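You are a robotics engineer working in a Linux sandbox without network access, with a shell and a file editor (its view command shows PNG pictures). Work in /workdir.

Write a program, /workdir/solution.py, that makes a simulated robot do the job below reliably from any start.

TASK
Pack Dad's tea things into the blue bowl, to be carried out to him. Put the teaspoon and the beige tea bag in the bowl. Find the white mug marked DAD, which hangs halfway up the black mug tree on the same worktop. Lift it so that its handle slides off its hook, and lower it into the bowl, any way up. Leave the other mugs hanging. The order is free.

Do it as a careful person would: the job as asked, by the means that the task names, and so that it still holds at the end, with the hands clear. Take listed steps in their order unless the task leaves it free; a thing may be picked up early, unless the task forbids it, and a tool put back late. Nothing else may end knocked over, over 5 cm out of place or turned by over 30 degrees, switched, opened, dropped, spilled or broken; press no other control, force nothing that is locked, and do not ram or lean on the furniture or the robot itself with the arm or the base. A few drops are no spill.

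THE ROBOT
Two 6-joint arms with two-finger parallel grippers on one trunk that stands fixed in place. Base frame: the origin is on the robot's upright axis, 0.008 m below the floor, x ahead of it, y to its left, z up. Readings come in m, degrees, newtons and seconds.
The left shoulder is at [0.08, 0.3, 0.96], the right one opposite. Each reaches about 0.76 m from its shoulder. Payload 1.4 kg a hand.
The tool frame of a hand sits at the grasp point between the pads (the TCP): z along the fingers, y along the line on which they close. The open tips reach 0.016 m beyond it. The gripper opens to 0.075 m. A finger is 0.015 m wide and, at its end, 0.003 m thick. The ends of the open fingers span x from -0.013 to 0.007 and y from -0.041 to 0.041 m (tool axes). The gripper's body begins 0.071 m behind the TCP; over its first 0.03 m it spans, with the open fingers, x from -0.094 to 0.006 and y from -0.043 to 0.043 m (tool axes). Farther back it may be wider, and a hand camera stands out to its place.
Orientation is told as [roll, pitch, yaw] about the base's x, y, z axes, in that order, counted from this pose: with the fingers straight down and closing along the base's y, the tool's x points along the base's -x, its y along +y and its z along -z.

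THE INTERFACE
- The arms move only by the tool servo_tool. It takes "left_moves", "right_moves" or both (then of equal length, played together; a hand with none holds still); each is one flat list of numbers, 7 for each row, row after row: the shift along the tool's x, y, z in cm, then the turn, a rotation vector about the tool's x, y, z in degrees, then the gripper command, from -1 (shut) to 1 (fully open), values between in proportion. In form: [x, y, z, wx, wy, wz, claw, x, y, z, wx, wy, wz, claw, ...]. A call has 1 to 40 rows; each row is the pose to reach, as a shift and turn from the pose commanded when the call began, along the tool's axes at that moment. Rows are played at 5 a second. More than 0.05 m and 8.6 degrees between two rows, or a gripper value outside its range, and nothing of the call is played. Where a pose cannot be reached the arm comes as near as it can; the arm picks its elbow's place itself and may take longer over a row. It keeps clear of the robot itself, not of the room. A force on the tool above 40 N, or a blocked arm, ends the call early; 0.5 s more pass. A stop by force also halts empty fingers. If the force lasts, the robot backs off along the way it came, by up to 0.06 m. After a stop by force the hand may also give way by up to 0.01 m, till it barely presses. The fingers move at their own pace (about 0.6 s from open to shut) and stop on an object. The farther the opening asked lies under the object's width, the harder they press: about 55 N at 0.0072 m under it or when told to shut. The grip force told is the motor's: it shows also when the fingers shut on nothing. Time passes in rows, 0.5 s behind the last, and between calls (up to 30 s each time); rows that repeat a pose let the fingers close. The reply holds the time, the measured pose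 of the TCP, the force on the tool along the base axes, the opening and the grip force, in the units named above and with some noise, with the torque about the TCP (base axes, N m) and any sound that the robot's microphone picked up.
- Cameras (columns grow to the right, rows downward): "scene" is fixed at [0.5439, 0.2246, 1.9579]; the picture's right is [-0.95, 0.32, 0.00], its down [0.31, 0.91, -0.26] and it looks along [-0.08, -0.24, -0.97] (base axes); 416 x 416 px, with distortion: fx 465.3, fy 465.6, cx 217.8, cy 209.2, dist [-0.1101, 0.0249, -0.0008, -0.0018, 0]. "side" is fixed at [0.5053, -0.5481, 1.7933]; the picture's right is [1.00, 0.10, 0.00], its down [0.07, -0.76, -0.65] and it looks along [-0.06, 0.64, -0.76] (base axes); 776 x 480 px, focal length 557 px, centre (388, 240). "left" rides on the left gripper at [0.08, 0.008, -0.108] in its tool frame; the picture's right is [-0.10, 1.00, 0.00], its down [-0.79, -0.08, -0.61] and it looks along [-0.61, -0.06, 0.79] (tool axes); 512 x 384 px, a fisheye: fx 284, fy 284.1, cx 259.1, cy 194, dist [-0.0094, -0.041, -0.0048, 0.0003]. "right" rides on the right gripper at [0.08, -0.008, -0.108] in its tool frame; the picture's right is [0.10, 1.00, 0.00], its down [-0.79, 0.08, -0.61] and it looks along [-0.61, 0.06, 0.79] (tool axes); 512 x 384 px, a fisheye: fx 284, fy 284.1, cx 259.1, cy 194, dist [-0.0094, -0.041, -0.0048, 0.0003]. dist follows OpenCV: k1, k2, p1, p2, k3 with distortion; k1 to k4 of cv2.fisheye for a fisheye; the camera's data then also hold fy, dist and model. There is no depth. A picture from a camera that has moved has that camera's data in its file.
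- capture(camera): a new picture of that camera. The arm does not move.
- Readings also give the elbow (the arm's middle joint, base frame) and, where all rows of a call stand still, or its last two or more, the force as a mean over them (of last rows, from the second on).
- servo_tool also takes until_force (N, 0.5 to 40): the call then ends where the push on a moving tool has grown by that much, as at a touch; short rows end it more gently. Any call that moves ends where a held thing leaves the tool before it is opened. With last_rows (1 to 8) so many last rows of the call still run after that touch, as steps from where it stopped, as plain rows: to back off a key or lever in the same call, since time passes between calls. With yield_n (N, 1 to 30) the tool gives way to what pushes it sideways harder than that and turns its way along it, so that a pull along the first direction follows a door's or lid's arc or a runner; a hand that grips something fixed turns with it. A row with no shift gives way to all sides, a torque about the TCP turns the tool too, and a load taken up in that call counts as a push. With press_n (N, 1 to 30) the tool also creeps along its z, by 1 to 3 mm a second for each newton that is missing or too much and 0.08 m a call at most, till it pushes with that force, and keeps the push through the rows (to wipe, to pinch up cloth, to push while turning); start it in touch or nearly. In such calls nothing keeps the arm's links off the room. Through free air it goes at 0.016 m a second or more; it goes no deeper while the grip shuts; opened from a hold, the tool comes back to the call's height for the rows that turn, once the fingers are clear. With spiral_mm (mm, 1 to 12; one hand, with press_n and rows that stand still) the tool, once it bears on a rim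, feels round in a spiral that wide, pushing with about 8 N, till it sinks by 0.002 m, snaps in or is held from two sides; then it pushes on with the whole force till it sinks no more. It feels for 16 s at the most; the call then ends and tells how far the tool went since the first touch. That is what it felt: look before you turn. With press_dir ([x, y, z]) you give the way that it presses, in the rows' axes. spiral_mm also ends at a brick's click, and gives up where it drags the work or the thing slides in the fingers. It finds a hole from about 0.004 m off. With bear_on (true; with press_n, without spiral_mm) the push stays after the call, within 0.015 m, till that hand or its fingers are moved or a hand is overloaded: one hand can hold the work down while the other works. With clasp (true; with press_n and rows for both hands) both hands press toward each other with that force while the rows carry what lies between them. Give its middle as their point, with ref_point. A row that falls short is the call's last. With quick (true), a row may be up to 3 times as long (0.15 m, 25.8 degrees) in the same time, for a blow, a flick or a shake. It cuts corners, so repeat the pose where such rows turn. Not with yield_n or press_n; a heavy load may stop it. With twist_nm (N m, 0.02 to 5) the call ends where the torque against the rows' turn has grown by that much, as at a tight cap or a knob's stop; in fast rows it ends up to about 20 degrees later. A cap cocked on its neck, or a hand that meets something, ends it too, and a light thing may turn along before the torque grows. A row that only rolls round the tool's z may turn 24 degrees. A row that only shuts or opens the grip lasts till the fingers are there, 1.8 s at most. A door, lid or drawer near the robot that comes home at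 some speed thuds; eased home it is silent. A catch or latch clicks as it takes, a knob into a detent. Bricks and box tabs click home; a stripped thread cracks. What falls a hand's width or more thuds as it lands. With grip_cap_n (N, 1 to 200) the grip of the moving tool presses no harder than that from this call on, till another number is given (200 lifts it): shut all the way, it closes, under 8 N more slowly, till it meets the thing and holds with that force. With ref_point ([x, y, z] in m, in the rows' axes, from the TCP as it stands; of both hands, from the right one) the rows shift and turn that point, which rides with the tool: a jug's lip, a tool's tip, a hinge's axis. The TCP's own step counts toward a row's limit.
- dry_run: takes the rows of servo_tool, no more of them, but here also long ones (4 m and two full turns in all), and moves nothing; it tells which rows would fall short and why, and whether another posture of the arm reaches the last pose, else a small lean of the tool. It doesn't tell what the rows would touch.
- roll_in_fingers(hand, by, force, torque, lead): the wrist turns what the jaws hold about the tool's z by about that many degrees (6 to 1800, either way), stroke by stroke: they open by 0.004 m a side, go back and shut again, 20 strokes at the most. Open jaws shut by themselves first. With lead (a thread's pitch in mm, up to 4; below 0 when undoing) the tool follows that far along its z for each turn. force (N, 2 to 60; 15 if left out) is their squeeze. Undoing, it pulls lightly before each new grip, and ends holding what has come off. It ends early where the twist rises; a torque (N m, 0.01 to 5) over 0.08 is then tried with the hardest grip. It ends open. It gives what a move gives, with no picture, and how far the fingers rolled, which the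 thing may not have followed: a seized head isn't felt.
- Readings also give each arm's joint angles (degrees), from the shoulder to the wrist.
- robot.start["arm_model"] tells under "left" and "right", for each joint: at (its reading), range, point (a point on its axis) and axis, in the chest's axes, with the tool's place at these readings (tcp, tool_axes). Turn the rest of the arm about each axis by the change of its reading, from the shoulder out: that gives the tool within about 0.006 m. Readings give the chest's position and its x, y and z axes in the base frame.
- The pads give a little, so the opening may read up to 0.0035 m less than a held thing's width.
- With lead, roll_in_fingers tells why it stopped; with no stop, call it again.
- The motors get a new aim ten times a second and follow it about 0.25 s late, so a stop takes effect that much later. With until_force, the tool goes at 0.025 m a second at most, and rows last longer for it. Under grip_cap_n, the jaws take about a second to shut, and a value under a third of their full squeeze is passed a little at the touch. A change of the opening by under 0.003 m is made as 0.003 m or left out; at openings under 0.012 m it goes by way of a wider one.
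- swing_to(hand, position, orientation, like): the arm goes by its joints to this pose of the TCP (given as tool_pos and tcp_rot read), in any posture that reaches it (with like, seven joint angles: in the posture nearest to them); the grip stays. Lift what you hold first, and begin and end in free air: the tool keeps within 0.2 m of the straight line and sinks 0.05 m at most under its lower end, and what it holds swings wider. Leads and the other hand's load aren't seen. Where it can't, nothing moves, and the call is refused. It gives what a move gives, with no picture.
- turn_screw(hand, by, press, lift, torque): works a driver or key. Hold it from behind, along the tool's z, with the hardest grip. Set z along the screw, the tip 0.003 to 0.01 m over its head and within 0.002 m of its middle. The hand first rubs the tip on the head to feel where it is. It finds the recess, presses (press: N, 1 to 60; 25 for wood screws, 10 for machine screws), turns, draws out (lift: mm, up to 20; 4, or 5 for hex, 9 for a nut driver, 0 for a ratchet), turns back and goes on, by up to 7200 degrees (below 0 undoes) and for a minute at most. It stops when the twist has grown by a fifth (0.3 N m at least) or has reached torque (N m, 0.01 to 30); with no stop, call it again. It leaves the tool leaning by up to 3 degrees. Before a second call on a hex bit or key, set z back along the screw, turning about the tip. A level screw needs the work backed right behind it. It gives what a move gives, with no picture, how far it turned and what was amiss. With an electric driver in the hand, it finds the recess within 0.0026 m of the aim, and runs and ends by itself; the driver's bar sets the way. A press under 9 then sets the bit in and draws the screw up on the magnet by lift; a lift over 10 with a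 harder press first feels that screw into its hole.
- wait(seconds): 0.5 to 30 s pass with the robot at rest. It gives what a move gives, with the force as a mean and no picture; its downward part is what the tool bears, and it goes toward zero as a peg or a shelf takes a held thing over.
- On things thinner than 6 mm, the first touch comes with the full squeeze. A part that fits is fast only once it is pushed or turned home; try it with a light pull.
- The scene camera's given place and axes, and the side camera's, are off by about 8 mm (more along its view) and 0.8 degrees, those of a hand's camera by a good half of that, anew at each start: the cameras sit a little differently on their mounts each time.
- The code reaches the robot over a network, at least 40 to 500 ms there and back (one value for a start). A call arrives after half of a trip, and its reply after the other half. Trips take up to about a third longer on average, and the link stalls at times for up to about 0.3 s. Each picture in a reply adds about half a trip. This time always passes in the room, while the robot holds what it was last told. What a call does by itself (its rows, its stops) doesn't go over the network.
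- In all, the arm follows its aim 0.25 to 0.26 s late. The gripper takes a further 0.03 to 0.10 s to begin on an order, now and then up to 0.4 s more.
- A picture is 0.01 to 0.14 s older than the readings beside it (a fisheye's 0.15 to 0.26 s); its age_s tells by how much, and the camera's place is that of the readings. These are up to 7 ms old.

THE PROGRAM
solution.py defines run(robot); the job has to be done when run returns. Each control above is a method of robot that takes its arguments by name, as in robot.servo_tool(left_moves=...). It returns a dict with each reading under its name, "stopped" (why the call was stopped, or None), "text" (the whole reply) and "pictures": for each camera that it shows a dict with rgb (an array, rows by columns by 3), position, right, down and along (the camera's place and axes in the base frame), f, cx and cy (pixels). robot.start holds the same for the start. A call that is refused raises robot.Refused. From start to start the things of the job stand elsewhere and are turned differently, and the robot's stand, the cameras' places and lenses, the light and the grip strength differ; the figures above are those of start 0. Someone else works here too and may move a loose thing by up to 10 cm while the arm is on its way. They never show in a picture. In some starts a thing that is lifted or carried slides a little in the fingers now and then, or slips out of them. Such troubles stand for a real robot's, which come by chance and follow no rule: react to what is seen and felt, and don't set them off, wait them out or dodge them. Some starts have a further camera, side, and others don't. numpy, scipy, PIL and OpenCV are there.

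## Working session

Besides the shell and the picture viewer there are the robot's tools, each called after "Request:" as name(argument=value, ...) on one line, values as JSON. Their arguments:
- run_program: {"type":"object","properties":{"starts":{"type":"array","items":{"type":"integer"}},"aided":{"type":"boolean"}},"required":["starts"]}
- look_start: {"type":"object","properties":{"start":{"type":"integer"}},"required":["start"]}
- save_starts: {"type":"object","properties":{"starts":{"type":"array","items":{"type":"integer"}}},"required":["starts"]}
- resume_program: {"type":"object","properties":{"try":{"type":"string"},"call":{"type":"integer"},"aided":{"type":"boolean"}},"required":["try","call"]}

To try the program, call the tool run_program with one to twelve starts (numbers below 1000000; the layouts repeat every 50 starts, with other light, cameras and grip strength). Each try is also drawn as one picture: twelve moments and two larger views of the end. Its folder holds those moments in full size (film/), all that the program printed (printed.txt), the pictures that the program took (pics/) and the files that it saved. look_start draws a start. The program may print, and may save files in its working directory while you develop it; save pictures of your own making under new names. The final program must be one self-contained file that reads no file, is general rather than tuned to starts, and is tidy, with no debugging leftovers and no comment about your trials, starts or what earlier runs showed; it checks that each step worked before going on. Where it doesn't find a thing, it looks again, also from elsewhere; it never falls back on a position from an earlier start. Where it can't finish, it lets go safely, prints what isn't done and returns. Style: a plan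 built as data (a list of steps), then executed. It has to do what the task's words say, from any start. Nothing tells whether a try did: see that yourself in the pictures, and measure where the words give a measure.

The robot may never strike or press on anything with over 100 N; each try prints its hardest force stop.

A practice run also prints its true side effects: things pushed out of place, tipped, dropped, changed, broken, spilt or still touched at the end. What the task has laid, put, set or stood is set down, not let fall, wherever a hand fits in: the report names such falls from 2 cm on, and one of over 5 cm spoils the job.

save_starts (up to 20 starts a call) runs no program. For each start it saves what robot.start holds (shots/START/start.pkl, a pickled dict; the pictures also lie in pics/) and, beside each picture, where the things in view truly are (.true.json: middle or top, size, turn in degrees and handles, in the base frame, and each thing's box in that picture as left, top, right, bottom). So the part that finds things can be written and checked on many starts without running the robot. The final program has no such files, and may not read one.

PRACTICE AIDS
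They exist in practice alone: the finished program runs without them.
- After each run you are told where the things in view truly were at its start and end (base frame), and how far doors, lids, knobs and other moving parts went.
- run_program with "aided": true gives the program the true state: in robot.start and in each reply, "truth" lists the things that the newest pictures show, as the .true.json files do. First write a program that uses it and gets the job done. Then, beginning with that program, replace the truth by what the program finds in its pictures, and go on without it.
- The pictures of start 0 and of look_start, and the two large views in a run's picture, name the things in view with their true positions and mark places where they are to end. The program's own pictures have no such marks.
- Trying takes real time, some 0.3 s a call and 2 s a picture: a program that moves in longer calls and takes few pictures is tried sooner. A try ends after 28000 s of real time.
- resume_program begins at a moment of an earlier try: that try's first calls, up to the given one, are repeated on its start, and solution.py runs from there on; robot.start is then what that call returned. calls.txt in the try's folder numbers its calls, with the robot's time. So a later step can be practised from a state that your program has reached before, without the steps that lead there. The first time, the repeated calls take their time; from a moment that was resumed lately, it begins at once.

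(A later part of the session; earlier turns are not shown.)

```bash
cd /workdir && cat src/g_arm.py src/f_planning.py
```

```text
# ------------------------------------------------------------------------------------ motion

STIFFNESS = np.radians([80, 80, 80, 10, 10, 10])            # N m for each degree that a joint trails
FRICTION = np.array([0.17, 0.55, 0.5, 0.3, 0.3, 0.22])      # degrees that a moving joint trails


class Arm:
    """Moves one arm to true poses, making up for its joints' errors, friction and sag."""

    def __init__(self, robot, world, side):
        self.robot, self.world, self.side = robot, world, side
        self.aim = world.reading[side]
        self.opening = FULL_OPENING
        self.sense = np.zeros(6)                # which way each joint last went
        self.friction, self.bias = FRICTION, np.zeros(6)
        self.weight, self.weight_at = 0.0, np.zeros(3)

    def tool(self):
        return self.world.tool(self.side)

    def as_read(self, tool):
        """What the joints would read with the tool truly at this pose."""
        play = twist(self.world.part(self.side + " play"))
        return joints_for(self.side, tool @ inv(play)) - self.world.part(self.side)

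    def sag(self, q):
        """By how much each joint gives way under a load of one newton."""
        tools = links(self.side, q[:, None] + 0.01 * np.eye(7, 6, -1))[-1]
        heights = place(tools, self.weight_at[None])[..., 0, 2]
        return (heights[:, 1:] - heights[:, :1]) / np.radians(0.01) / STIFFNESS

    def send(self, aims, **options):
        for part in np.array_split(aims, len(aims) // 31 + 1):
            moves = untwist(inv(self.aim) @ part) * (100, 100, 100, 1, 1, 1)
            rows = np.c_[moves, np.full(len(part), 2 * self.opening / FULL_OPENING - 1)]
            try:
                reply = self.robot.servo_tool(**{f"{self.side}_moves": rows.ravel().tolist()}, **options)
            except self.robot.Refused as refusal:
                raise Setback(f"the move was refused: {refusal}") from None
            self.world.note(reply)
            self.aim = self.world.reading[self.side] if reply["stopped"] else part[-1]
            if reply["stopped"]:
                raise Setback(reply["stopped"])

    def follow(self, tools, weight=None):
        """Go on from the first pose through the others, a row each, and take up or shed weight."""
        q = self.as_read(tools)
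        senses = [self.sense]
        for turn in np.diff(q, axis=0):
            senses.append(np.clip(senses[-1] + turn / 0.1, -1, 1))
        weights = np.linspace(self.weight, self.weight if weight is None else weight, len(q))
        self.sense, self.weight = senses[-1], weights[-1]
        aims = [self.aim]
        for aim in links(self.side, q + self.bias + senses * self.friction + weights[:, None] * self.sag(q))[-1][1:]:
            distance, angle = apart(aims[-1], aim)
            aims.extend(between(aims[-1], aim, 2 + int(max(distance / 0.045, angle / 8)))[1:])
        self.send(np.array(aims[1:] + aims[-1:]))
        if apart(self.tool(), tools[-1])[0] > 0.035:
            raise Setback("the hand is held up")

    def play(self, path, step):
        """Go along a dense path, easing in and out."""
        distance, angle = apart(path[:-1], path[1:])
        run = np.r_[0, np.cumsum(np.maximum(distance / step, angle / 4.5) + 1e-9)]
        s = np.linspace(0, 1, int(1.5 * run[-1]) + 2)
        chosen = np.searchsorted(run, (s - 0.5 * np.sin(2 * np.pi * s) / (2 * np.pi)) * run[-1])
        self.follow(path[np.minimum(chosen, len(path) - 1)])

    def travel(self, goal, stop_short=0.0):
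        """Go through free air to a pose, or to a point of the way that much before it."""
        carried = [HAND_BALLS, finger_balls(max(self.opening, self.world.width[self.side]))]
        load = self.world.borne_by(self.side)
        carried += [balls(place(inv(self.tool()) @ self.world.pose(name), SKIN[name]), 0) for name in load]
        tools = links(self.side, choose_route(self.world, self.side, goal, np.vstack(carried)))[-1]
        tools = tools[:1 + np.argmax(apart(tools, tools[-1])[0] < stop_short + 1e-6)]
        if len(tools) > 1:
            self.play(tools, 0.022 if load else 0.032)

    def glide(self, goal, step=0.012, within=0.015):
        """Go straight to a pose, and learn from each miss until the tool is within that distance."""
        for _ in range(6):
            self.play(between(self.tool(), goal, 60), step)
            miss = self.as_read(goal) - self.as_read(self.tool())
            self.bias = np.clip(self.bias + 0.5 * miss, -2.5, 2.5)
            self.friction = np.clip(self.friction + 0.3 * miss * self.sense, FRICTION / 2, 4 * FRICTION)
            if apart(self.tool(), goal)[0] < within:
                return
        if apart(self.tool(), goal)[0] > within + 0.005:
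            raise Setback("the hand does not get to its place")

    def lower(self, goal, doubt, push=0.005):
        """Step down until the tool stays push behind, or is doubt under the goal; tell how far over it that is."""
        step = 0.003
        gap = self.tool()[2, 3] - goal[2, 3]
        for height in np.arange(gap - step, -doubt - push - step, -step):
            self.follow(along(Z, (height + step, height)) @ goal)
            before, gap = gap, self.tool()[2, 3] - goal[2, 3]
            if before - gap < step / 2 and gap - height > (push if height < -push else 0.012):
                break
        return gap

    def bear(self, weight):
        """Take up or shed a load's weight without moving."""
        if weight != self.weight:
            self.bias = np.zeros(6)
            self.follow(np.array([self.tool()] * 8), weight)

    def jaws(self, opening, force=200):
        """Open or shut the fingers, and wait until they stand still."""
        self.opening = opening
        for rows in (5, 3, 3, 3, 3, 3):
            before = self.world.width[self.side]
            self.send(np.array([self.aim] * rows), grip_cap_n=force)
            if abs(self.world.width[self.side] - (opening or before)) < 0.001:
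                break


# ---------------------------------------------------------------------------------- planning

# The jaws' opening before and width after shutting; the thing's pose in the tool's axes; and the
# tool's poses: where it shuts, where it comes from, and by which way it leaves.
Grip = namedtuple("Grip", "opening width hold at hover way_out")

# Ways to pinch a flat thing: spots along it and across the jaws, turns, and the skew and lean that cost 1.
Pinch = namedtuple("Pinch", "opening width cost spots offsets turns skew lean")
PINCHES = {"tea bag": [Pinch(FULL_OPENING, 0.046, 0, [0], (-0.012, 0, 0.012), (0, 90, 180, 270), 6, 2)],
           "teaspoon": [Pinch(0.046, 0.025, 0, [0.044], [0], (0, 180), 18, 4),
                        Pinch(0.026, 0.007, 0.7, (-0.05, -0.02, 0.008), [0], (0, 180), 18, 2)]}

SKIN = {
    "tea bag": BAG,
    "teaspoon": np.vstack([SPOON_HEAD[::3], [(0.044, 0, 0), (0.055, 0, 0.002)],
                           np.linspace((-0.064, 0, 0), (0.024, 0, 0), 23)]),
    "mug": np.vstack([lathe([(MUG_RADIUS, 0)], 24), lathe([(0.0393, 0.046), (0.038, 0.09)], 12),
                      MUG_HANDLE + X * HANDLE_RADIUS])}
MIDDLE = {"tea bag": 0.003 * Z, "teaspoon": 0.003 * Z, "mug": MUG_MIDDLE}
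SLACK = 0.018       # by how much the jaws open to let go
FINGERTIP = np.array([0.001, 0, 0.014])
HOOK_LIFT, OVER_RIM, SPOON_ROOM = 0.108, 0.065, 0.011
BOWL_INSIDE = np.array([(0, 0.009), (0.032, 0.009), (0.045, 0.013), (0.053, 0.018), (0.062, 0.031),
                        (0.067, 0.046), (0.071, BOWL_HEIGHT)])


def short_of(wanted, value, scale):
    return (np.maximum(wanted - value, 0) / scale) ** 2


def reach_cost(side, tools):
    room = joint_room(joints_for(side, tools))
    return np.where(room > 0, short_of(12, room, 10), np.inf)


def clearance(world, side, q, carried, skip=()):
    centres, radii = arm_balls(side, q, carried)
    return (world.distance(centres, (side, *skip)) - radii).min(-1)


def crowding(world, side, tools, opening, skip, load=np.zeros((0, 3))):
    """The cost of tool poses for how near they come to anything; fingers and load may touch what is in skip."""
    fingers = world.distance(place(tools, np.vstack([finger_balls(opening)[:, :3], load])), (side, *skip)).min(-1)
    rest = clearance(world, side, joints_for(side, tools), HAND_BALLS, world.borne_by(side))
    cost = short_of(0.012, fingers, 0.007) + short_of(0.02, rest, 0.01)
    return np.where((fingers > 0.001) & (rest > 0.003), cost, np.inf)


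def blindness(world, side, tools, targets, skip=()):
    """The cost of tool poses for how near anything comes to the camera's line of sight."""
    line = np.linspace(targets, origin(tools @ world.mount[side]), 30)[4:]
    return short_of(0.012, world.distance(line, (side, "worktop", *skip)).min(0), 0.006)


def cheapest(costs, further_cost, count=1, batch=60, limit=3000):
    """The indices and totals of the cheapest entries, once further_cost(indices) is added."""
    order = np.argsort(costs)[:min(limit, np.isfinite(costs).sum())]
    totals = np.full(len(costs), np.inf)
    for first in range(0, len(order), batch):
        if (totals < costs[order[first]]).sum() >= count:
            break
        chosen = order[first:first + batch]
        totals[chosen] = costs[chosen] + further_cost(chosen)
    best = np.argsort(totals)[:min(count, np.isfinite(totals).sum())]
    return best, totals[best]


def pinches(world, name, pinch):
    """Grips from above on a flat thing, the fingertips on the worktop, and their costs."""
    spot, offset, turn, skew, lean, tilt = combinations(pinch.spots, pinch.offsets, pinch.turns, np.linspace(-2.5, 2.5, 7),
                                                        np.linspace(-3, 3, 7), np.arange(-50, 51, 5.0))
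    site = along(X, spot) @ about(Z, turn) @ along(X, offset)
    stance = about(X, lean * pinch.lean) @ about(Y, -tilt) @ FINGERS_DOWN @ shift(-FINGERTIP)
    fingers = finger_balls(pinch.opening)[:, :3]
    stance = along(Z, -place(stance, fingers)[..., 2].min(-1)) @ stance
    tools = levelled(world.pose(name)) @ site @ about(Z, skew * pinch.skew) @ stance
    costs = pinch.cost + short_of(0, spot, 0.035) + (offset / 0.015) ** 2 + 0.5 * skew**2 + lean**2 + (tilt / 45) ** 2
    hover = shift(0.025 * (Z - tools[:, :3, 2])) @ tools
    return Grip(pinch.opening, pinch.width, inv(site @ stance), tools, hover, hover[:, None]), costs


def handle_grips(world):
    """Grips on the handle of the hanging mug, with the way up and off the hook, and their costs."""
    dip, skew = combinations(np.arange(-10, 41, 5.0), (-10, 0, 10))
    pose = world.pose("mug")
    stance = shift((0.0715, 0, 0.042)) @ about(Z, 180 + skew) @ about(Y, dip - 90) @ FINGERS_DOWN @ shift((0.008, 0, 0.008))
    tools = pose @ stance
    outward = unit(pose[:3, 0] * (1, 1, 0))
    way = [0.008 * outward + 0.025 * Z, 0.012 * outward + HOOK_LIFT * Z, 0.09 * outward + HOOK_LIFT * Z]
    return (Grip(0.04, 0.012, inv(stance), tools, tools @ along(Z, -0.06), shift(way) @ tools[:, None]),
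            (skew / 6) ** 2 + (dip / 50) ** 2)


def placings(name):
    """Poses for a thing in the bowl, before they are brought down onto it."""
    turns = np.arange(0, 360, 15)
    if name == "tea bag":
        turn, pitch, roll, x, y = combinations(turns, np.arange(-30, 31, 10), np.arange(-30, 31, 10), 0, 0)
    elif name == "teaspoon":
        turn, pitch, roll, x, y = combinations(turns, (19, 26, 33), np.arange(-45, 46, 15),
                                               (-0.03, -0.022, -0.014), (-0.027, -0.015, 0.015, 0.027))
    else:
        turn, pitch, roll, x, y = combinations(turns, np.arange(-60, 8, 7.5), (-20, -10, 0, 10, 20),
                                               np.arange(-0.024, 0.007, 0.006), np.arange(-0.018, 0.019, 0.006))
    return about(Z, turn) @ shift(np.c_[x, y, 0 * x]) @ about(Y, pitch) @ about(X, roll) @ shift(-MIDDLE[name])


def depth_in_bowl(points, spoon=None):
    """How far each point, in the bowl's axes, lies under its inner surface or under a spoon in it."""
    depth = np.interp(length(points[..., :2]), *BOWL_INSIDE.T) - points[..., 2]
    if spoon is not None:
        x, y, z = np.moveaxis(place(inv(levelled(spoon)), points), -1, 0)
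        over = (np.abs(x) < 0.065 * length(spoon[:2, 0])) & (np.abs(y) < SPOON_ROOM)
        depth = np.maximum(depth, np.where(over, 0.003 + x * spoon[2, 0] / length(spoon[:2, 0]) - z, -1))
    return depth


def settled(spoon):
    """The pose in which a spoon rests at that spot of the bowl."""
    poses = levelled(spoon) @ about(Y, np.arange(-10, 41, 2))
    poses = along(Z, depth_in_bowl(place(poses, SKIN["teaspoon"])).max(-1)) @ poses
    return poses[poses[:, 2, 3].argmin()]


def choose_placing(world, side, name, hold, width):
    """The tool pose that leaves a thing, held at the pose hold, lowest in the bowl, and its cost."""
    bowl = shift(origin(world.pose("bowl")))
    spoon = settled(inv(bowl) @ world.pose("teaspoon")) if world.bearer.get("teaspoon") == "bowl" else None
    poses = placings(name)
    poses = poses[np.isfinite(reach_cost(side, bowl @ along(Z, 0.05) @ poses @ inv(hold)))]
    fingers = place(inv(hold), finger_balls(width + SLACK)[:, :3])
    rest = depth_in_bowl(place(poses, SKIN[name]), spoon).max(-1)
    raised = np.maximum(rest, depth_in_bowl(place(poses, fingers), spoon).max(-1) + 0.002)
    poses = along(Z, raised) @ poses
    off_centre, height = radial(place(poses, MIDDLE[name][None])[:, 0]).T
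    tools = bowl @ poses @ inv(hold)
    above = along(Z, OVER_RIM) @ tools
    costs = (height + raised - rest) / 0.007 + short_of(off_centre, 0.038, 0.006)
    costs += reach_cost(side, tools) + reach_cost(side, above)
    if name == "teaspoon":      # it is least in the mug's way along the bowl's side, its head low
        aside = np.abs(origin(inv(levelled(poses)))[:, 1])
        costs += place(poses, SPOON_SPINE)[:, 1, 2] / 0.005 + short_of(0.027, aside, 0.006)

    def further(i):
        skip = ("bowl", name, *world.borne_by("bowl"))
        return sum(crowding(world, side, t[i], width + SLACK, skip, place(hold, SKIN[name])) for t in (tools, above))

    best, totals = cheapest(costs, further, limit=900)
    return (tools[best[0]], totals[0]) if len(best) else (None, np.inf)


def choose_grip(world, name, failed):
    """The hand and grip that are the safest to take and to set down in the bowl; failed holds count against."""
    kinds = [handle_grips(world)] if name == "mug" else [pinches(world, name, pinch) for pinch in PINCHES[name]]
    best, lowest = None, np.inf
    for (grips, costs), side in product(kinds, SIDES):
        def further(i):
            return (sum(crowding(world, side, t[i], grips.opening, (name, "worktop")) for t in (grips.at, grips.hover))
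                    + blindness(world, side, grips.at[i], origin(grips.at[i]), [name]))

        costs = costs + reach_cost(side, grips.at) + reach_cost(side, grips.hover) + reach_cost(side, grips.way_out).max(1)
        for hold in failed:
            distance, angle = apart(inv(grips.hold), inv(hold))
            costs += (distance < 0.02) * (0.4 + short_of(20, angle, 25))
        tried = []
        for i, cost in zip(*cheapest(costs, further, count=120)):
            if len(tried) < 8 and all(apart(tool, grips.at[i])[1] > 12 for tool in tried):
                tried.append(grips.at[i])
                cost += choose_placing(world, side, name, grips.hold[i], grips.width)[1] / 2
                if cost < lowest:
                    best, lowest = (side, Grip(*grips[:2], *(poses[i] for poses in grips[2:]))), cost
    if best is None:
        raise Setback(f"found no safe grip on the {name}")
    return best


def choose_retreat(world, side, distance):
    """A tool pose up and back from the present one."""
    tool = world.tool(side)
    upward, part = combinations(np.linspace(0, 1, 5), (1, 0.7, 0.4))
    ways = distance * part[:, None] * unit(np.outer(upward, Z) - np.outer(1 - upward, tool[:3, 2]))
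    tools = shift(np.multiply.outer((0.25, 0.5, 1), ways)) @ tool
    room = clearance(world, side, joints_for(side, tools), np.vstack([HAND_BALLS, finger_balls(world.width[side])]), SKIN)
    costs = short_of(0.012, room, 0.006).sum(0) + reach_cost(side, tools[-1]) + 4 * (upward - 0.5) ** 2 - 4 * part
    return tools[-1, costs.argmin()] if np.isfinite(costs.min()) else tool


def choose_viewpoint(world, side, target, facing, avoid, margin):
    """A tool pose from which the hand's camera sees the target, if it can from the way it is facing."""
    bearing = np.degrees(np.arctan2(*(target - SHOULDER * (1, SIDES[side], 1))[1::-1]))
    swing, tilt, roll, away = combinations(np.arange(-60, 61, 15), np.arange(20, 101, 10), (-45, 0, 45),
                                           (0.2, 0.25, 0.3, 0.37, 0.45, 0.55))
    spot = origin(world.mount[side]) + np.outer(away, unit(np.array([-0.33, 0, 0.94])))
    tools = shift(target) @ about(Z, bearing + swing) @ about(Y, -tilt) @ FINGERS_DOWN @ about(Z, roll) @ shift(-spot)
    eyes = origin(tools @ world.mount[side])
    costs = (reach_cost(side, tools) + (away / 0.25) ** 2 + (roll / 60) ** 2 + (swing / 70) ** 2
             + 5 * (1 - unit(eyes - target) @ facing))
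    for eye in avoid:
        costs += short_of(0.15, length(eyes - eye), 0.05)

    def further(i):
        carried = np.vstack([HAND_BALLS, finger_balls(FULL_OPENING)])
        room = clearance(world, side, joints_for(side, tools[i]), carried)
        return np.where(room > margin, blindness(world, side, tools[i], target), np.inf)

    best, totals = cheapest(costs, further)
    return (tools[best[0]], totals[0]) if len(best) else (None, np.inf)


def choose_route(world, side, goal, carried):
    """Joint angles along a smooth, clear way to the goal; a load is kept over the worktop."""
    start, end = world.joints(side), joints_for(side, goal)
    if joint_room(end) < -4:
        raise Setback("the pose is out of reach")
    load = world.borne_by(side)
    ends = clearance(world, side, np.array([start, end]), carried, load)

    def route(bends, count):
        s = np.linspace(0, 1, count)[:, None]
        return start + s * (end - start) + np.sin(np.pi * s * (1, 2, 3)) @ bends

    def judge(q):
        tcp = origin(links(side, q)[-1])
        gone = np.c_[np.zeros(len(q)), np.cumsum(length(np.diff(tcp, axis=1)) + length(np.diff(q, axis=1)) / 1500, 1)]
        wanted = np.minimum(0.035, np.minimum(ends[0] + 0.3 * gone, ends[1] + 0.3 * (gone[:, -1:] - gone)))
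        room = clearance(world, side, q, carried, load)
        cost = short_of(wanted, room, 0.006) + short_of(min(0, joint_room(start)), joint_room(q), 2)
        rise = [tcp[:, [k], 2] + 1.2 * length((tcp - tcp[:, [k]])[..., :2]) for k in (0, -1)]
        cost += short_of(np.minimum(np.minimum(*rise), world.height() + 0.11), tcp[..., 2], 0.025)
        if load:
            spot = place(inv(world.pose("room")), tcp)
            cost += short_of(0.04, np.minimum(spot[..., 0], -spot[..., 1]), 0.04)
        return 4 * gone[:, -1] + cost.mean(1), room.min(1)

    rng = np.random.default_rng()
    bends = np.zeros((3, 6))
    size = np.clip(length(end - start) / 4, 4, 25)
    for scale in size * np.geomspace(1, 0.1, 14):
        trials = bends + scale * rng.normal(size=(40, 3, 6)) * [[1], [0.4], [0.2]] * np.linspace(0, 1, 40)[:, None, None]
        bends = trials[np.argmin(judge(route(trials, 20))[0])]
    q = route(bends, 100)
    if judge(q[None])[1][0] < min(0.008, ends.min() - 0.003):
        raise Setback("found no clear way for the arm")
    return q
```

```bash
cd /workdir && cat src/e_world.py src/z_debug.py; cat dev/u13.py; cat dev/sub.py; ls runs | tail -30
```

```text
# ------------------------------------------------------------------------ the model of the room

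# support: how much of the outline must lie on edges to follow a thing; proof: what it takes to find it anew.
Thing = namedtuple("Thing", "outline distance support proof height")
NOMINAL_WORKTOP = 0.91
JOINT_ERRORS = np.diag(np.array([1.2, 2, 2.5, 2.5, 3, 3.5]) ** 2)
ARM_PLAY = spread(0.0015, 0.3)
FIXED_CAMERA_ERROR = spread((0.008, 0.008, 0.014), 0.8)
ON_WORKTOP = spread((0.02, 0.02, 0.0004), (0.3, 0.3, 12))
IN_BOWL = spread((0.012, 0.012, 0.006), 12)
SHAPE_ERROR = spread(0.0005, 0.5)


def anywhere(poses):
    return np.ones(poses.shape[:-2])


class World:
    """A Kalman filter over the things' poses and the errors of arms and cameras."""

    def __init__(self, start):
        self.hooks = list(HOOKS)
        self.things = {
            "bowl": Thing(bowl_outline, bowl_distance, 0.5, 0.22, BOWL_HEIGHT),
            "tree": Thing(lambda eye: tree_outline(eye, self.hooks), lambda points: tree_distance(points, self.hooks),
                          0.4, 0.1, 0.18),
            "room": Thing(room_outline, room_distance, 0.5, 0.15, 0),
            "mug": Thing(mug_outline, mug_distance, 0.45, 0.35, MUG_RADIUS),
            "tea bag": Thing(bag_outline, bag_distance, 0.7, 0.5, 0.005),
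            "teaspoon": Thing(spoon_outline, spoon_distance, 0.6, 0.58, 0.004)}
        names = [*self.things, "worktop", "scene", "side", *SIDES, *(side + " play" for side in SIDES)]
        self.slot = {name: np.arange(6) + 6 * i for i, name in enumerate(names)}
        self.x, self.cov = np.zeros(6 * len(names)), np.zeros((6 * len(names),) * 2)
        self.bearer = {}        # what each known thing rests on: the worktop, a hand or the bowl
        self.anchor = {}        # its pose there
        self.reading, self.width, self.told_mount, self.mount, self.last_look = {}, {}, {}, {}, {}
        self.note(start)
        self.loosen("worktop", spread((0, 0, 0.012), 0))
        self.loosen("scene", FIXED_CAMERA_ERROR)
        self.loosen("side", FIXED_CAMERA_ERROR)
        for side in SIDES:
            self.loosen(side, JOINT_ERRORS)
            self.loosen(side + " play", ARM_PLAY)
            self.calibrate(side, View(side, start["pictures"][side]))

    # The state

    def note(self, reply):
        for side in SIDES:
            self.reading[side], self.width[side] = read_tool(reply, side), reply[f"{side}_width"]

    def loosen(self, name, covariance, keep=1.0):
        """Add doubt about a part of the state, after fading what was known by the factor keep."""
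        i = self.slot[name]
        self.x[i] *= keep
        self.cov[i] *= keep
        self.cov[:, i] *= keep
        self.cov[np.ix_(i, i)] += covariance

    def put(self, name, pose, covariance, bearer="worktop"):
        self.bearer[name] = bearer
        self.anchor[name] = inv(self.pose(bearer)) @ pose
        self.loosen(name, covariance, keep=0)

    def forget(self, name):
        self.bearer.pop(name, None)
        self.anchor.pop(name, None)

    def borne_by(self, bearer):
        return [name for name in self.bearer if self.bearer[name] == bearer]

    def part(self, name, x=None):
        return (self.x if x is None else x)[..., self.slot[name]]

    def height(self):
        return NOMINAL_WORKTOP + self.part("worktop")[2]

    def pose(self, name, x=None):
        if name in SIDES:
            return self.tool(name, x)
        offset = twist(self.part(name, x))
        return offset if name == "worktop" else self.pose(self.bearer[name], x) @ self.anchor[name] @ offset

    def joints(self, side, x=None):
        return joints_for(side, self.reading[side]) + self.part(side, x)

    def tool(self, side, x=None):
        """Where the tool truly is."""
        return links(side, self.joints(side, x))[-1] @ twist(self.part(side + " play", x))

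    def eye(self, view, x=None):
        if view.camera in SIDES:
            return self.tool(view.camera, x) @ self.mount[view.camera]
        return view.told @ twist(self.part(view.camera, x))

    def linearise(self, measure, x):
        values = measure(np.vstack([x, x + 1e-5 * np.eye(len(x))]))
        return values[0], (values[1:] - values[0]).T / 1e-5

    def update(self, misfit):
        """Take in a measurement; misfit(x) is its error in standard deviations."""
        x = self.x
        for _ in range(3):
            error, slopes = self.linearise(misfit, x)
            gain = self.cov @ slopes.T @ inv(slopes @ self.cov @ slopes.T + np.eye(len(error)))
            x = self.x - gain @ (error + slopes @ (self.x - x))
        cov = self.cov - gain @ slopes @ self.cov
        self.x, self.cov = x, (cov + cov.T) / 2

    def calibrate(self, side, view):
        """Find how a camera sits on its hand from the outlines of the open fingers."""
        tool = self.reading[side]
        mount = self.told_mount[side] = inv(tool) @ view.told
        outline = moved(inv(mount), fingers_outline(origin(mount)))
        match = view.refine(lambda pose: (outline, np.ones(len(outline), bool)), np.eye(4),
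                            spread(0.004, 0.4), reaches=(16, 10, 6, 3, 2))
        self.mount[side] = mount @ inv(match.pose)
        self.last_look[side] = tool
        self.update(lambda x: (origin(self.tool(side, x)) - origin(tool)) / 0.008)

    # Distances

    def distance(self, points, skip=()):
        """From points to the nearest thing, piece of furniture or arm that is not named in skip."""
        nearest = np.full(points.shape[:-1], 1.0)
        for name in self.anchor.keys() - set(skip):
            nearest = np.minimum(nearest, self.things[name].distance(place(inv(self.pose(name)), points)))
        if "room" in self.anchor and "worktop" not in skip:
            nearest = np.minimum(nearest, worktop_distance(place(inv(self.pose("room")), points)))
        for side in SIDES.keys() - set(skip):
            frames = links(side, self.joints(side))
            spine = np.array([origin(f) for f in (*frames[:4], frames[4] @ shift((-0.03, 0, -0.05)))])
            nearest = np.minimum(nearest, to_path(points, spine) - 0.055)
        return nearest

    def in_sight(self, eye, points, skip):
        """Whether nothing lies between each point and the eye."""
        steps = np.r_[0.003:0.12:0.004, 0.12:0.75:0.015]
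        rays = eye - points
        probes = points[:, None] + unit(rays)[:, None] * np.minimum(steps, length(rays)[:, None])[..., None]
        return self.distance(probes, {"worktop", "tea bag", "teaspoon", *skip}).min(1) > -0.001

    # Seeing

    def view(self, camera, picture):
        view = View(camera, picture)
        if camera in SIDES:
            view.cover_hand(inv(self.mount[camera]), self.width[camera])
            tool = self.reading[camera] = view.told @ inv(self.told_mount[camera])
            travel = untwist(inv(self.last_look[camera]) @ tool)
            keep = 0.95 * np.exp(-length(travel[:3]) / 0.15 - length(travel[3:]) / 40)
            self.loosen(camera + " play", (1 - keep**2) * ARM_PLAY, keep)
            self.last_look[camera] = tool
        return view

    def outliner(self, view, name):
        """A function from a thing's pose before the camera to its outline and what shows of it."""
        thing, eye = self.things[name], self.eye(view)

        def outline_at(pose):
            outline = thing.outline(origin(inv(pose)))
            points = place(eye @ pose, outline[:, 0])
            shown = view.shows(place(pose, outline[:, 0]))
            shown[shown] = self.in_sight(origin(eye), points[shown], (name, view.camera))
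            return outline, shown
        return outline_at

    def expect(self, view, name):
        """A thing's pose before the camera, and its covariance."""
        pose = inv(self.eye(view)) @ self.pose(name)
        _, slopes = self.linearise(lambda x: untwist(inv(self.eye(view, x) @ pose) @ self.pose(name, x)), self.x)
        return pose, slopes @ self.cov @ slopes.T + SHAPE_ERROR

    def absorb(self, view, name, match):
        values, vectors = np.linalg.eigh(match.information @ inv(np.eye(6) + SHAPE_ERROR @ match.information))
        root = vectors * np.sqrt(np.maximum(values, 0))
        self.update(lambda x: untwist(inv(self.eye(view, x) @ match.pose) @ self.pose(name, x)) @ root)

    def track(self, view, name):
        """Look for a thing where it should be: True if seen, False if gone, None if in doubt."""
        pose, doubt = self.expect(view, name)
        nudge = spread((0.004, 0.004, 0), (0, 0, 3 * (name != "room")))
        match = view.match(self.outliner(view, name), pose, 2 * doubt + nudge)
        if match.support < self.things[name].support or match.share < 0.25:
            return False if match.share > 0.5 and match.support < 0.7 * self.things[name].support else None
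        jump = untwist(inv(pose) @ match.pose)
        if jump @ match.information @ np.linalg.solve(np.eye(6) + doubt @ match.information, jump) > 30:
            if match.support < 0.65 or match.share < 0.5:
                return None
            self.loosen(name, 9 * nudge)
        self.absorb(view, name, match)
        return True

    def sweep(self, view, name, postures, centre, radius, allowed):
        """The likeliest poses for a thing in one of the postures, from the picture laid flat."""
        cell, margin = 0.002, 0.45 if name == "room" else 0.2
        inner, border = int(radius / cell), int(margin / cell)
        ticks = np.arange(-inner - border, inner + border + 1) * cell
        level = np.r_[centre[:2], self.height() + self.things[name].height]
        eye = self.eye(view)
        plane = place(inv(eye), level + np.stack([*np.meshgrid(ticks, ticks), np.zeros((len(ticks),) * 2)], -1))
        steep = length(plane) < 4 * (eye[2, 3] - level[2])
        colour = self.things[name].outline(Z)[0, 2]
        field = edge_field(sample(view.image, view.pixels(plane)), colour, 1.2) * (view.shows(plane) & steep)[..., None]
        size = 2 * inner + 1
        coarse = np.linspace(-radius, radius, size // 5)
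        spots = np.stack([*np.meshgrid(coarse, coarse), np.zeros((len(coarse),) * 2)], -1)
        peaks = []
        for posture in postures:
            pose = shift((*centre[:2], self.height())) @ posture
            outline = sketch(moved(pose, self.things[name].outline(place(inv(pose), origin(eye))[0])))
            rays = np.stack([outline[:, 0], outline[:, 0] + 1e-3 * outline[:, 1]]) - origin(eye)
            flat = (origin(eye) + rays * ((level[2] - eye[2, 3]) / rays[..., 2:]) - level)[..., :2]
            inward = unit(flat[1] - flat[0])[:, ::-1] * (1, -1)
            merit = np.zeros((size, size), np.float32)
            for (column, row), way in zip(np.round(flat[0] / cell).astype(int) + border, inward.astype(np.float32)):
                if 0 <= min(row, column) and max(row, column) <= 2 * border:
                    patch = field[row:row + size, column:column + size]
                    merit += patch[..., 0] * way[0] + patch[..., 1] * way[1]
            merit *= cv2.resize(allowed(shift(spots) @ pose).astype(np.uint8), merit.shape,
                                interpolation=cv2.INTER_NEAREST)
            for _ in range(3):
                _, top, _, spot = cv2.minMaxLoc(merit)
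                if top > 0.12 * len(outline):
                    peaks.append((top / len(outline), shift((*(np.array(spot) - inner) * cell, 0)) @ pose))
                cv2.circle(merit, spot, 12, 0, -1)
        return [pose for _, pose in sorted(peaks, key=lambda peak: -peak[0])[:6]]

    def search(self, view, name, postures, centre, radius, allowed=anywhere, doubt=ON_WORKTOP, bearer="worktop"):
        """Look for a thing all over an area, and take it into the model if it is there."""
        before = self.bearer.copy(), self.anchor.copy(), self.x.copy(), self.cov.copy()
        found = []
        for pose in self.sweep(view, name, postures, centre, radius, allowed):
            self.put(name, pose, doubt / 9)
            match = view.refine(self.outliner(view, name), *self.expect(view, name), reaches=(5, 3, 2))
            proof = match.support**2 * match.share
            if match.support >= self.things[name].support and proof > self.things[name].proof:
                found.append((proof, pose, match))
        self.bearer, self.anchor, self.x, self.cov = before
        if found:
            _, pose, match = max(found, key=lambda entry: entry[0])
            self.put(name, pose, doubt, bearer)
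            self.absorb(view, name, match)
        return bool(found)




# ---- debugging wrapper
import pickle, traceback, time
np.set_printoptions(precision=3, suppress=True, linewidth=200)
_run = run; _SKIP = ()
class _Rec:
    def __init__(s, r): s.r = r; s.start = r.start; s.Refused = r.Refused; s.log = []; s.truth = None; s.n = 0
    def __getattr__(s, k):
        def f(**kw):
            L = getattr(s.r, k)(**kw); s.log.append((k, kw, L)); s.n += 1
            if k == 'capture': s.truth = L.get('truth')
            if L.get('stopped'): _p('   STOP', L['stopped'])
            if 'sound' in L['text'] or 'heard' in L['text']: print([l for l in L['text'].split('\n') if 'sound' in l or 'heard' in l])
            return L
        return f
_ims = []
def _overlay(w, view):
    im = np.ascontiguousarray((np.clip(view.image, 0, 1.1) ** .7 / 1.07 * 255).astype('uint8'))
    for n in w.anchor:
        pose = inv(w.eye(view)) @ w.pose(n); o, s = w.outliner(view, n)(pose)
        for q in view.pixels(place(pose, o[s, 0]))[::2]: cv2.circle(im, tuple(int(round(c)) for c in q), 1, (255, 0, 0), -1)
    return cv2.resize(im, (512, 384))
def _wrap(cls, name, after=None, before=None):
    f = getattr(cls, name)
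    def g(self, *a, **k):
        if before: before(self, *a, **k)
        r = f(self, *a, **k)
        if after: after(self, r, *a, **k)
        return r
    g.__name__ = name; setattr(cls, name, g)
_tr = []
_om = View.match
def _m(self, *a, **k):
    r = _om(self, *a, **k); self.lastm = r; return r
View.match = _m
_wrap(World, 'track', lambda w, r, v, n: v.lastm.share > .2 and _tr.append(f"{n.replace('tea','').strip()}{ {True:'+',False:'X',None:'.'}[r]}{v.lastm.support:.2f}/{v.lastm.share:.1f}"))
_out = []; _short = []
def _p(*a): _out.append(' '.join(str(x) for x in a))
_print = print
def print(*a): _p(*a); _short.append(f"c{_rob[0].n} " + ' '.join(str(x) for x in a)[-150:].replace('Trying to ','').replace('; the commanded pose is now the measured one','').replace('put the ','').replace(' in the bowl:',':'))
_rob = []
def _st(j, r, v, wanted):
    w = j.world; s = ''; e0 = 0
    for n, k in (('bowl', 'cereal bowl'), ('tea bag',) * 2, ('teaspoon',) * 2, ('mug',) * 2):
        T = [t for t in getattr(j.robot, 'truth', None) or [] if t['name'] == k]
        if T and n in w.anchor:
            p = place(w.pose(n), np.array({'bowl': (0, 0, .0305), 'mug': (.0185, 0, .046)}.get(n, (0, 0, .0035))))[0]
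            e = min((p - t['centre'] for t in T), key=length); s += f" {n[-4:]}{(e*1000).round().astype(int).tolist()}".replace(', ', ',')
    _p(f"  pic{len(_ims)} c{j.robot.n} {v.camera}", *_tr, '|', s, f'dad {j.likeness[:2].round(2)}' if len(w.hooks) == 5 else ''); _tr.clear()
    im = _overlay(w, v); cv2.putText(im, f'{len(_ims)} c{j.robot.n}', (4, 378), 0, .6, (255, 255, 0), 2); _ims.append(im)
    _states[j.robot.n] = dict(eye=w.eye(v), poses={n: w.pose(n) for n in [*w.anchor, *SIDES]}, bearer=dict(w.bearer), width=dict(w.width), mount=dict(w.mount))
_states = {}
_wrap(Job, 'study', _st)
def _snd(a, r, aims, *k):
    L = a.robot.log[-1][2]; h = a.side
    _p(f"     c{a.robot.n} {h[0]} n{len(aims)} at {origin(a.tool())-Z*a.world.height()} miss {((origin(aims[-1])-origin(a.tool()))*1000).round().astype(int)} {apart(aims[-1],a.tool())[1]:.1f} b {a.bias[1:4].round(1)} F {np.round(L[h+'_wrist_force']).astype(int)} w {L[h+'_width']} g {L[h+'_gripper_force']:.0f}")
_wrap(Arm, 'follow', _snd)
_wrap(Arm, 'jaws', lambda a, r, *k: _snd(a, r, [a.tool()]))
_wrap(Arm, 'lower', lambda a, r, *k, **kw: _info.append(f'gap{r*1000:.0f}'))
_info = []
def _bh2(j, r): _info.append(f"chg{np.mean(np.abs(j.inside - j.contents).max(1) > 0.1):.2f}")
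_wrap(Job, 'bowl_has_more', _bh2)
_FAULT = {}
_tv = Arm.travel
def _travel(a, goal, stop_short=0.0):
    load = a.world.borne_by(a.side)
    if load and load[0] in _FAULT:
        _tv(a, goal, _FAULT.pop(load[0])); a.jaws(min(.075, a.world.width[a.side] + .03)); a.opening = 0; raise Setback('FAULT')
    _tv(a, goal, stop_short)
Arm.travel = _travel
def _act(f):
    def g(j, n):
        if n in _SKIP: return
        _p('>', f.__name__, n); r = f(j, n)
        if f.__name__ == 'take': _info.append(f"{n[-3:]}:{j.arm.side[0]} t{np.degrees(np.arccos(-j.grip.at[2,2])):.0f} l{np.degrees(np.arcsin(j.grip.at[2,1])):.0f} s{apart(j.gripped, j.grip.at @ j.grip.hold)[1]:.0f} w{j.world.width[j.arm.side]*1000:.0f}")
        if f.__name__ == 'read_mugs': _info.append(f"dad{j.likeness[:2].round(2)}")
        return r
    return g
PLAN = [s._replace(actions=[(k, _act(f)) for k, f in s.actions]) for s in PLAN]
def run(robot):
    rec = _Rec(robot); _rob[:] = [rec]
    try: _run(rec)
    except Exception: _p(traceback.format_exc()); _short.append(traceback.format_exc()[-700:])
    finally:
        pickle.dump((robot.start, rec.log), open('log.pkl', 'wb')); pickle.dump(_states, open('states.pkl', 'wb')); open('detail.txt', 'w').write('\n'.join(_out) + '\n')
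        ims = _ims + [np.zeros((384, 512, 3), 'uint8')] * (-len(_ims) % 12)
        for k in range(0, len(ims), 12): cv2.imwrite(f'ov{k//12}.jpg', np.vstack([np.hstack(ims[i:i + 4]) for i in range(k, k + 12, 4)])[..., ::-1])
        _print('\n'.join(_short + [' '.join(_info)]))
from lib import *
for d in sorted(sum([glob.glob(f'/workdir/runs/{a}*') for a in sys.argv[1:]],[])):
    try: st,log=pickle.load(open(d+'/log.pkl','rb'))
    except Exception: continue
    last={}
    for i,(k,kw,L) in enumerate(log):
        for n in('cereal bowl','tea bag','teaspoon','mug tree'):
            t=get(L.get('truth') or [],n)
            if not t: continue
            p=np.array(t['centre'])
            if n in last:
                q,j,y=last[n]
                if length((p-q)[:2])>.012 and abs(p[2]-q[2])<.002 and t['foot_top_z'][0]<get(st['truth'],'cereal bowl')['foot_top_z'][0]+.003:
                    h=min(SIDES,key=lambda h:length(L[h+'_tool_pos']-q))
                    print(d[-11:],n,f"c{j+1}-{i+1} by {length(p-q)*1000:.0f} dyaw {t['yaw']-y:.0f} tcp",((log[j][2][h+'_tool_pos']-q)*1000).round(),((L[h+'_tool_pos']-q)*1000).round(),'grip',L[h+'_gripper_force'])
            last[n]=(p,i,t['yaw'])
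import glob
def sub(k,a,b):
    f=glob.glob(f'/workdir/src/{k}_*.py')[0]; s=open(f).read(); assert s.count(a)>=1,(f,a); open(f,'w').write(s.replace(a,b))
def between(k,a,b,new):
    f=glob.glob(f'/workdir/src/{k}_*.py')[0]; s=open(f).read(); i=s.index(a); j=s.index(b,i+1) if b else len(s); open(f,'w').write(s[:i]+new+s[j:])
010_start0
011_start0
012_start0
013_start0
013_start1
013_start2
013_start3
014_start1
015_start1
015_start10
015_start17
015_start2
015_start22
015_start38
015_start43
015_start7
016_start10
016_start15
016_start17
016_start2
016_start22
016_start43
016_start5
016_start9
017_start12
017_start22
017_start6
017_start8
018_start22
018_start5
```

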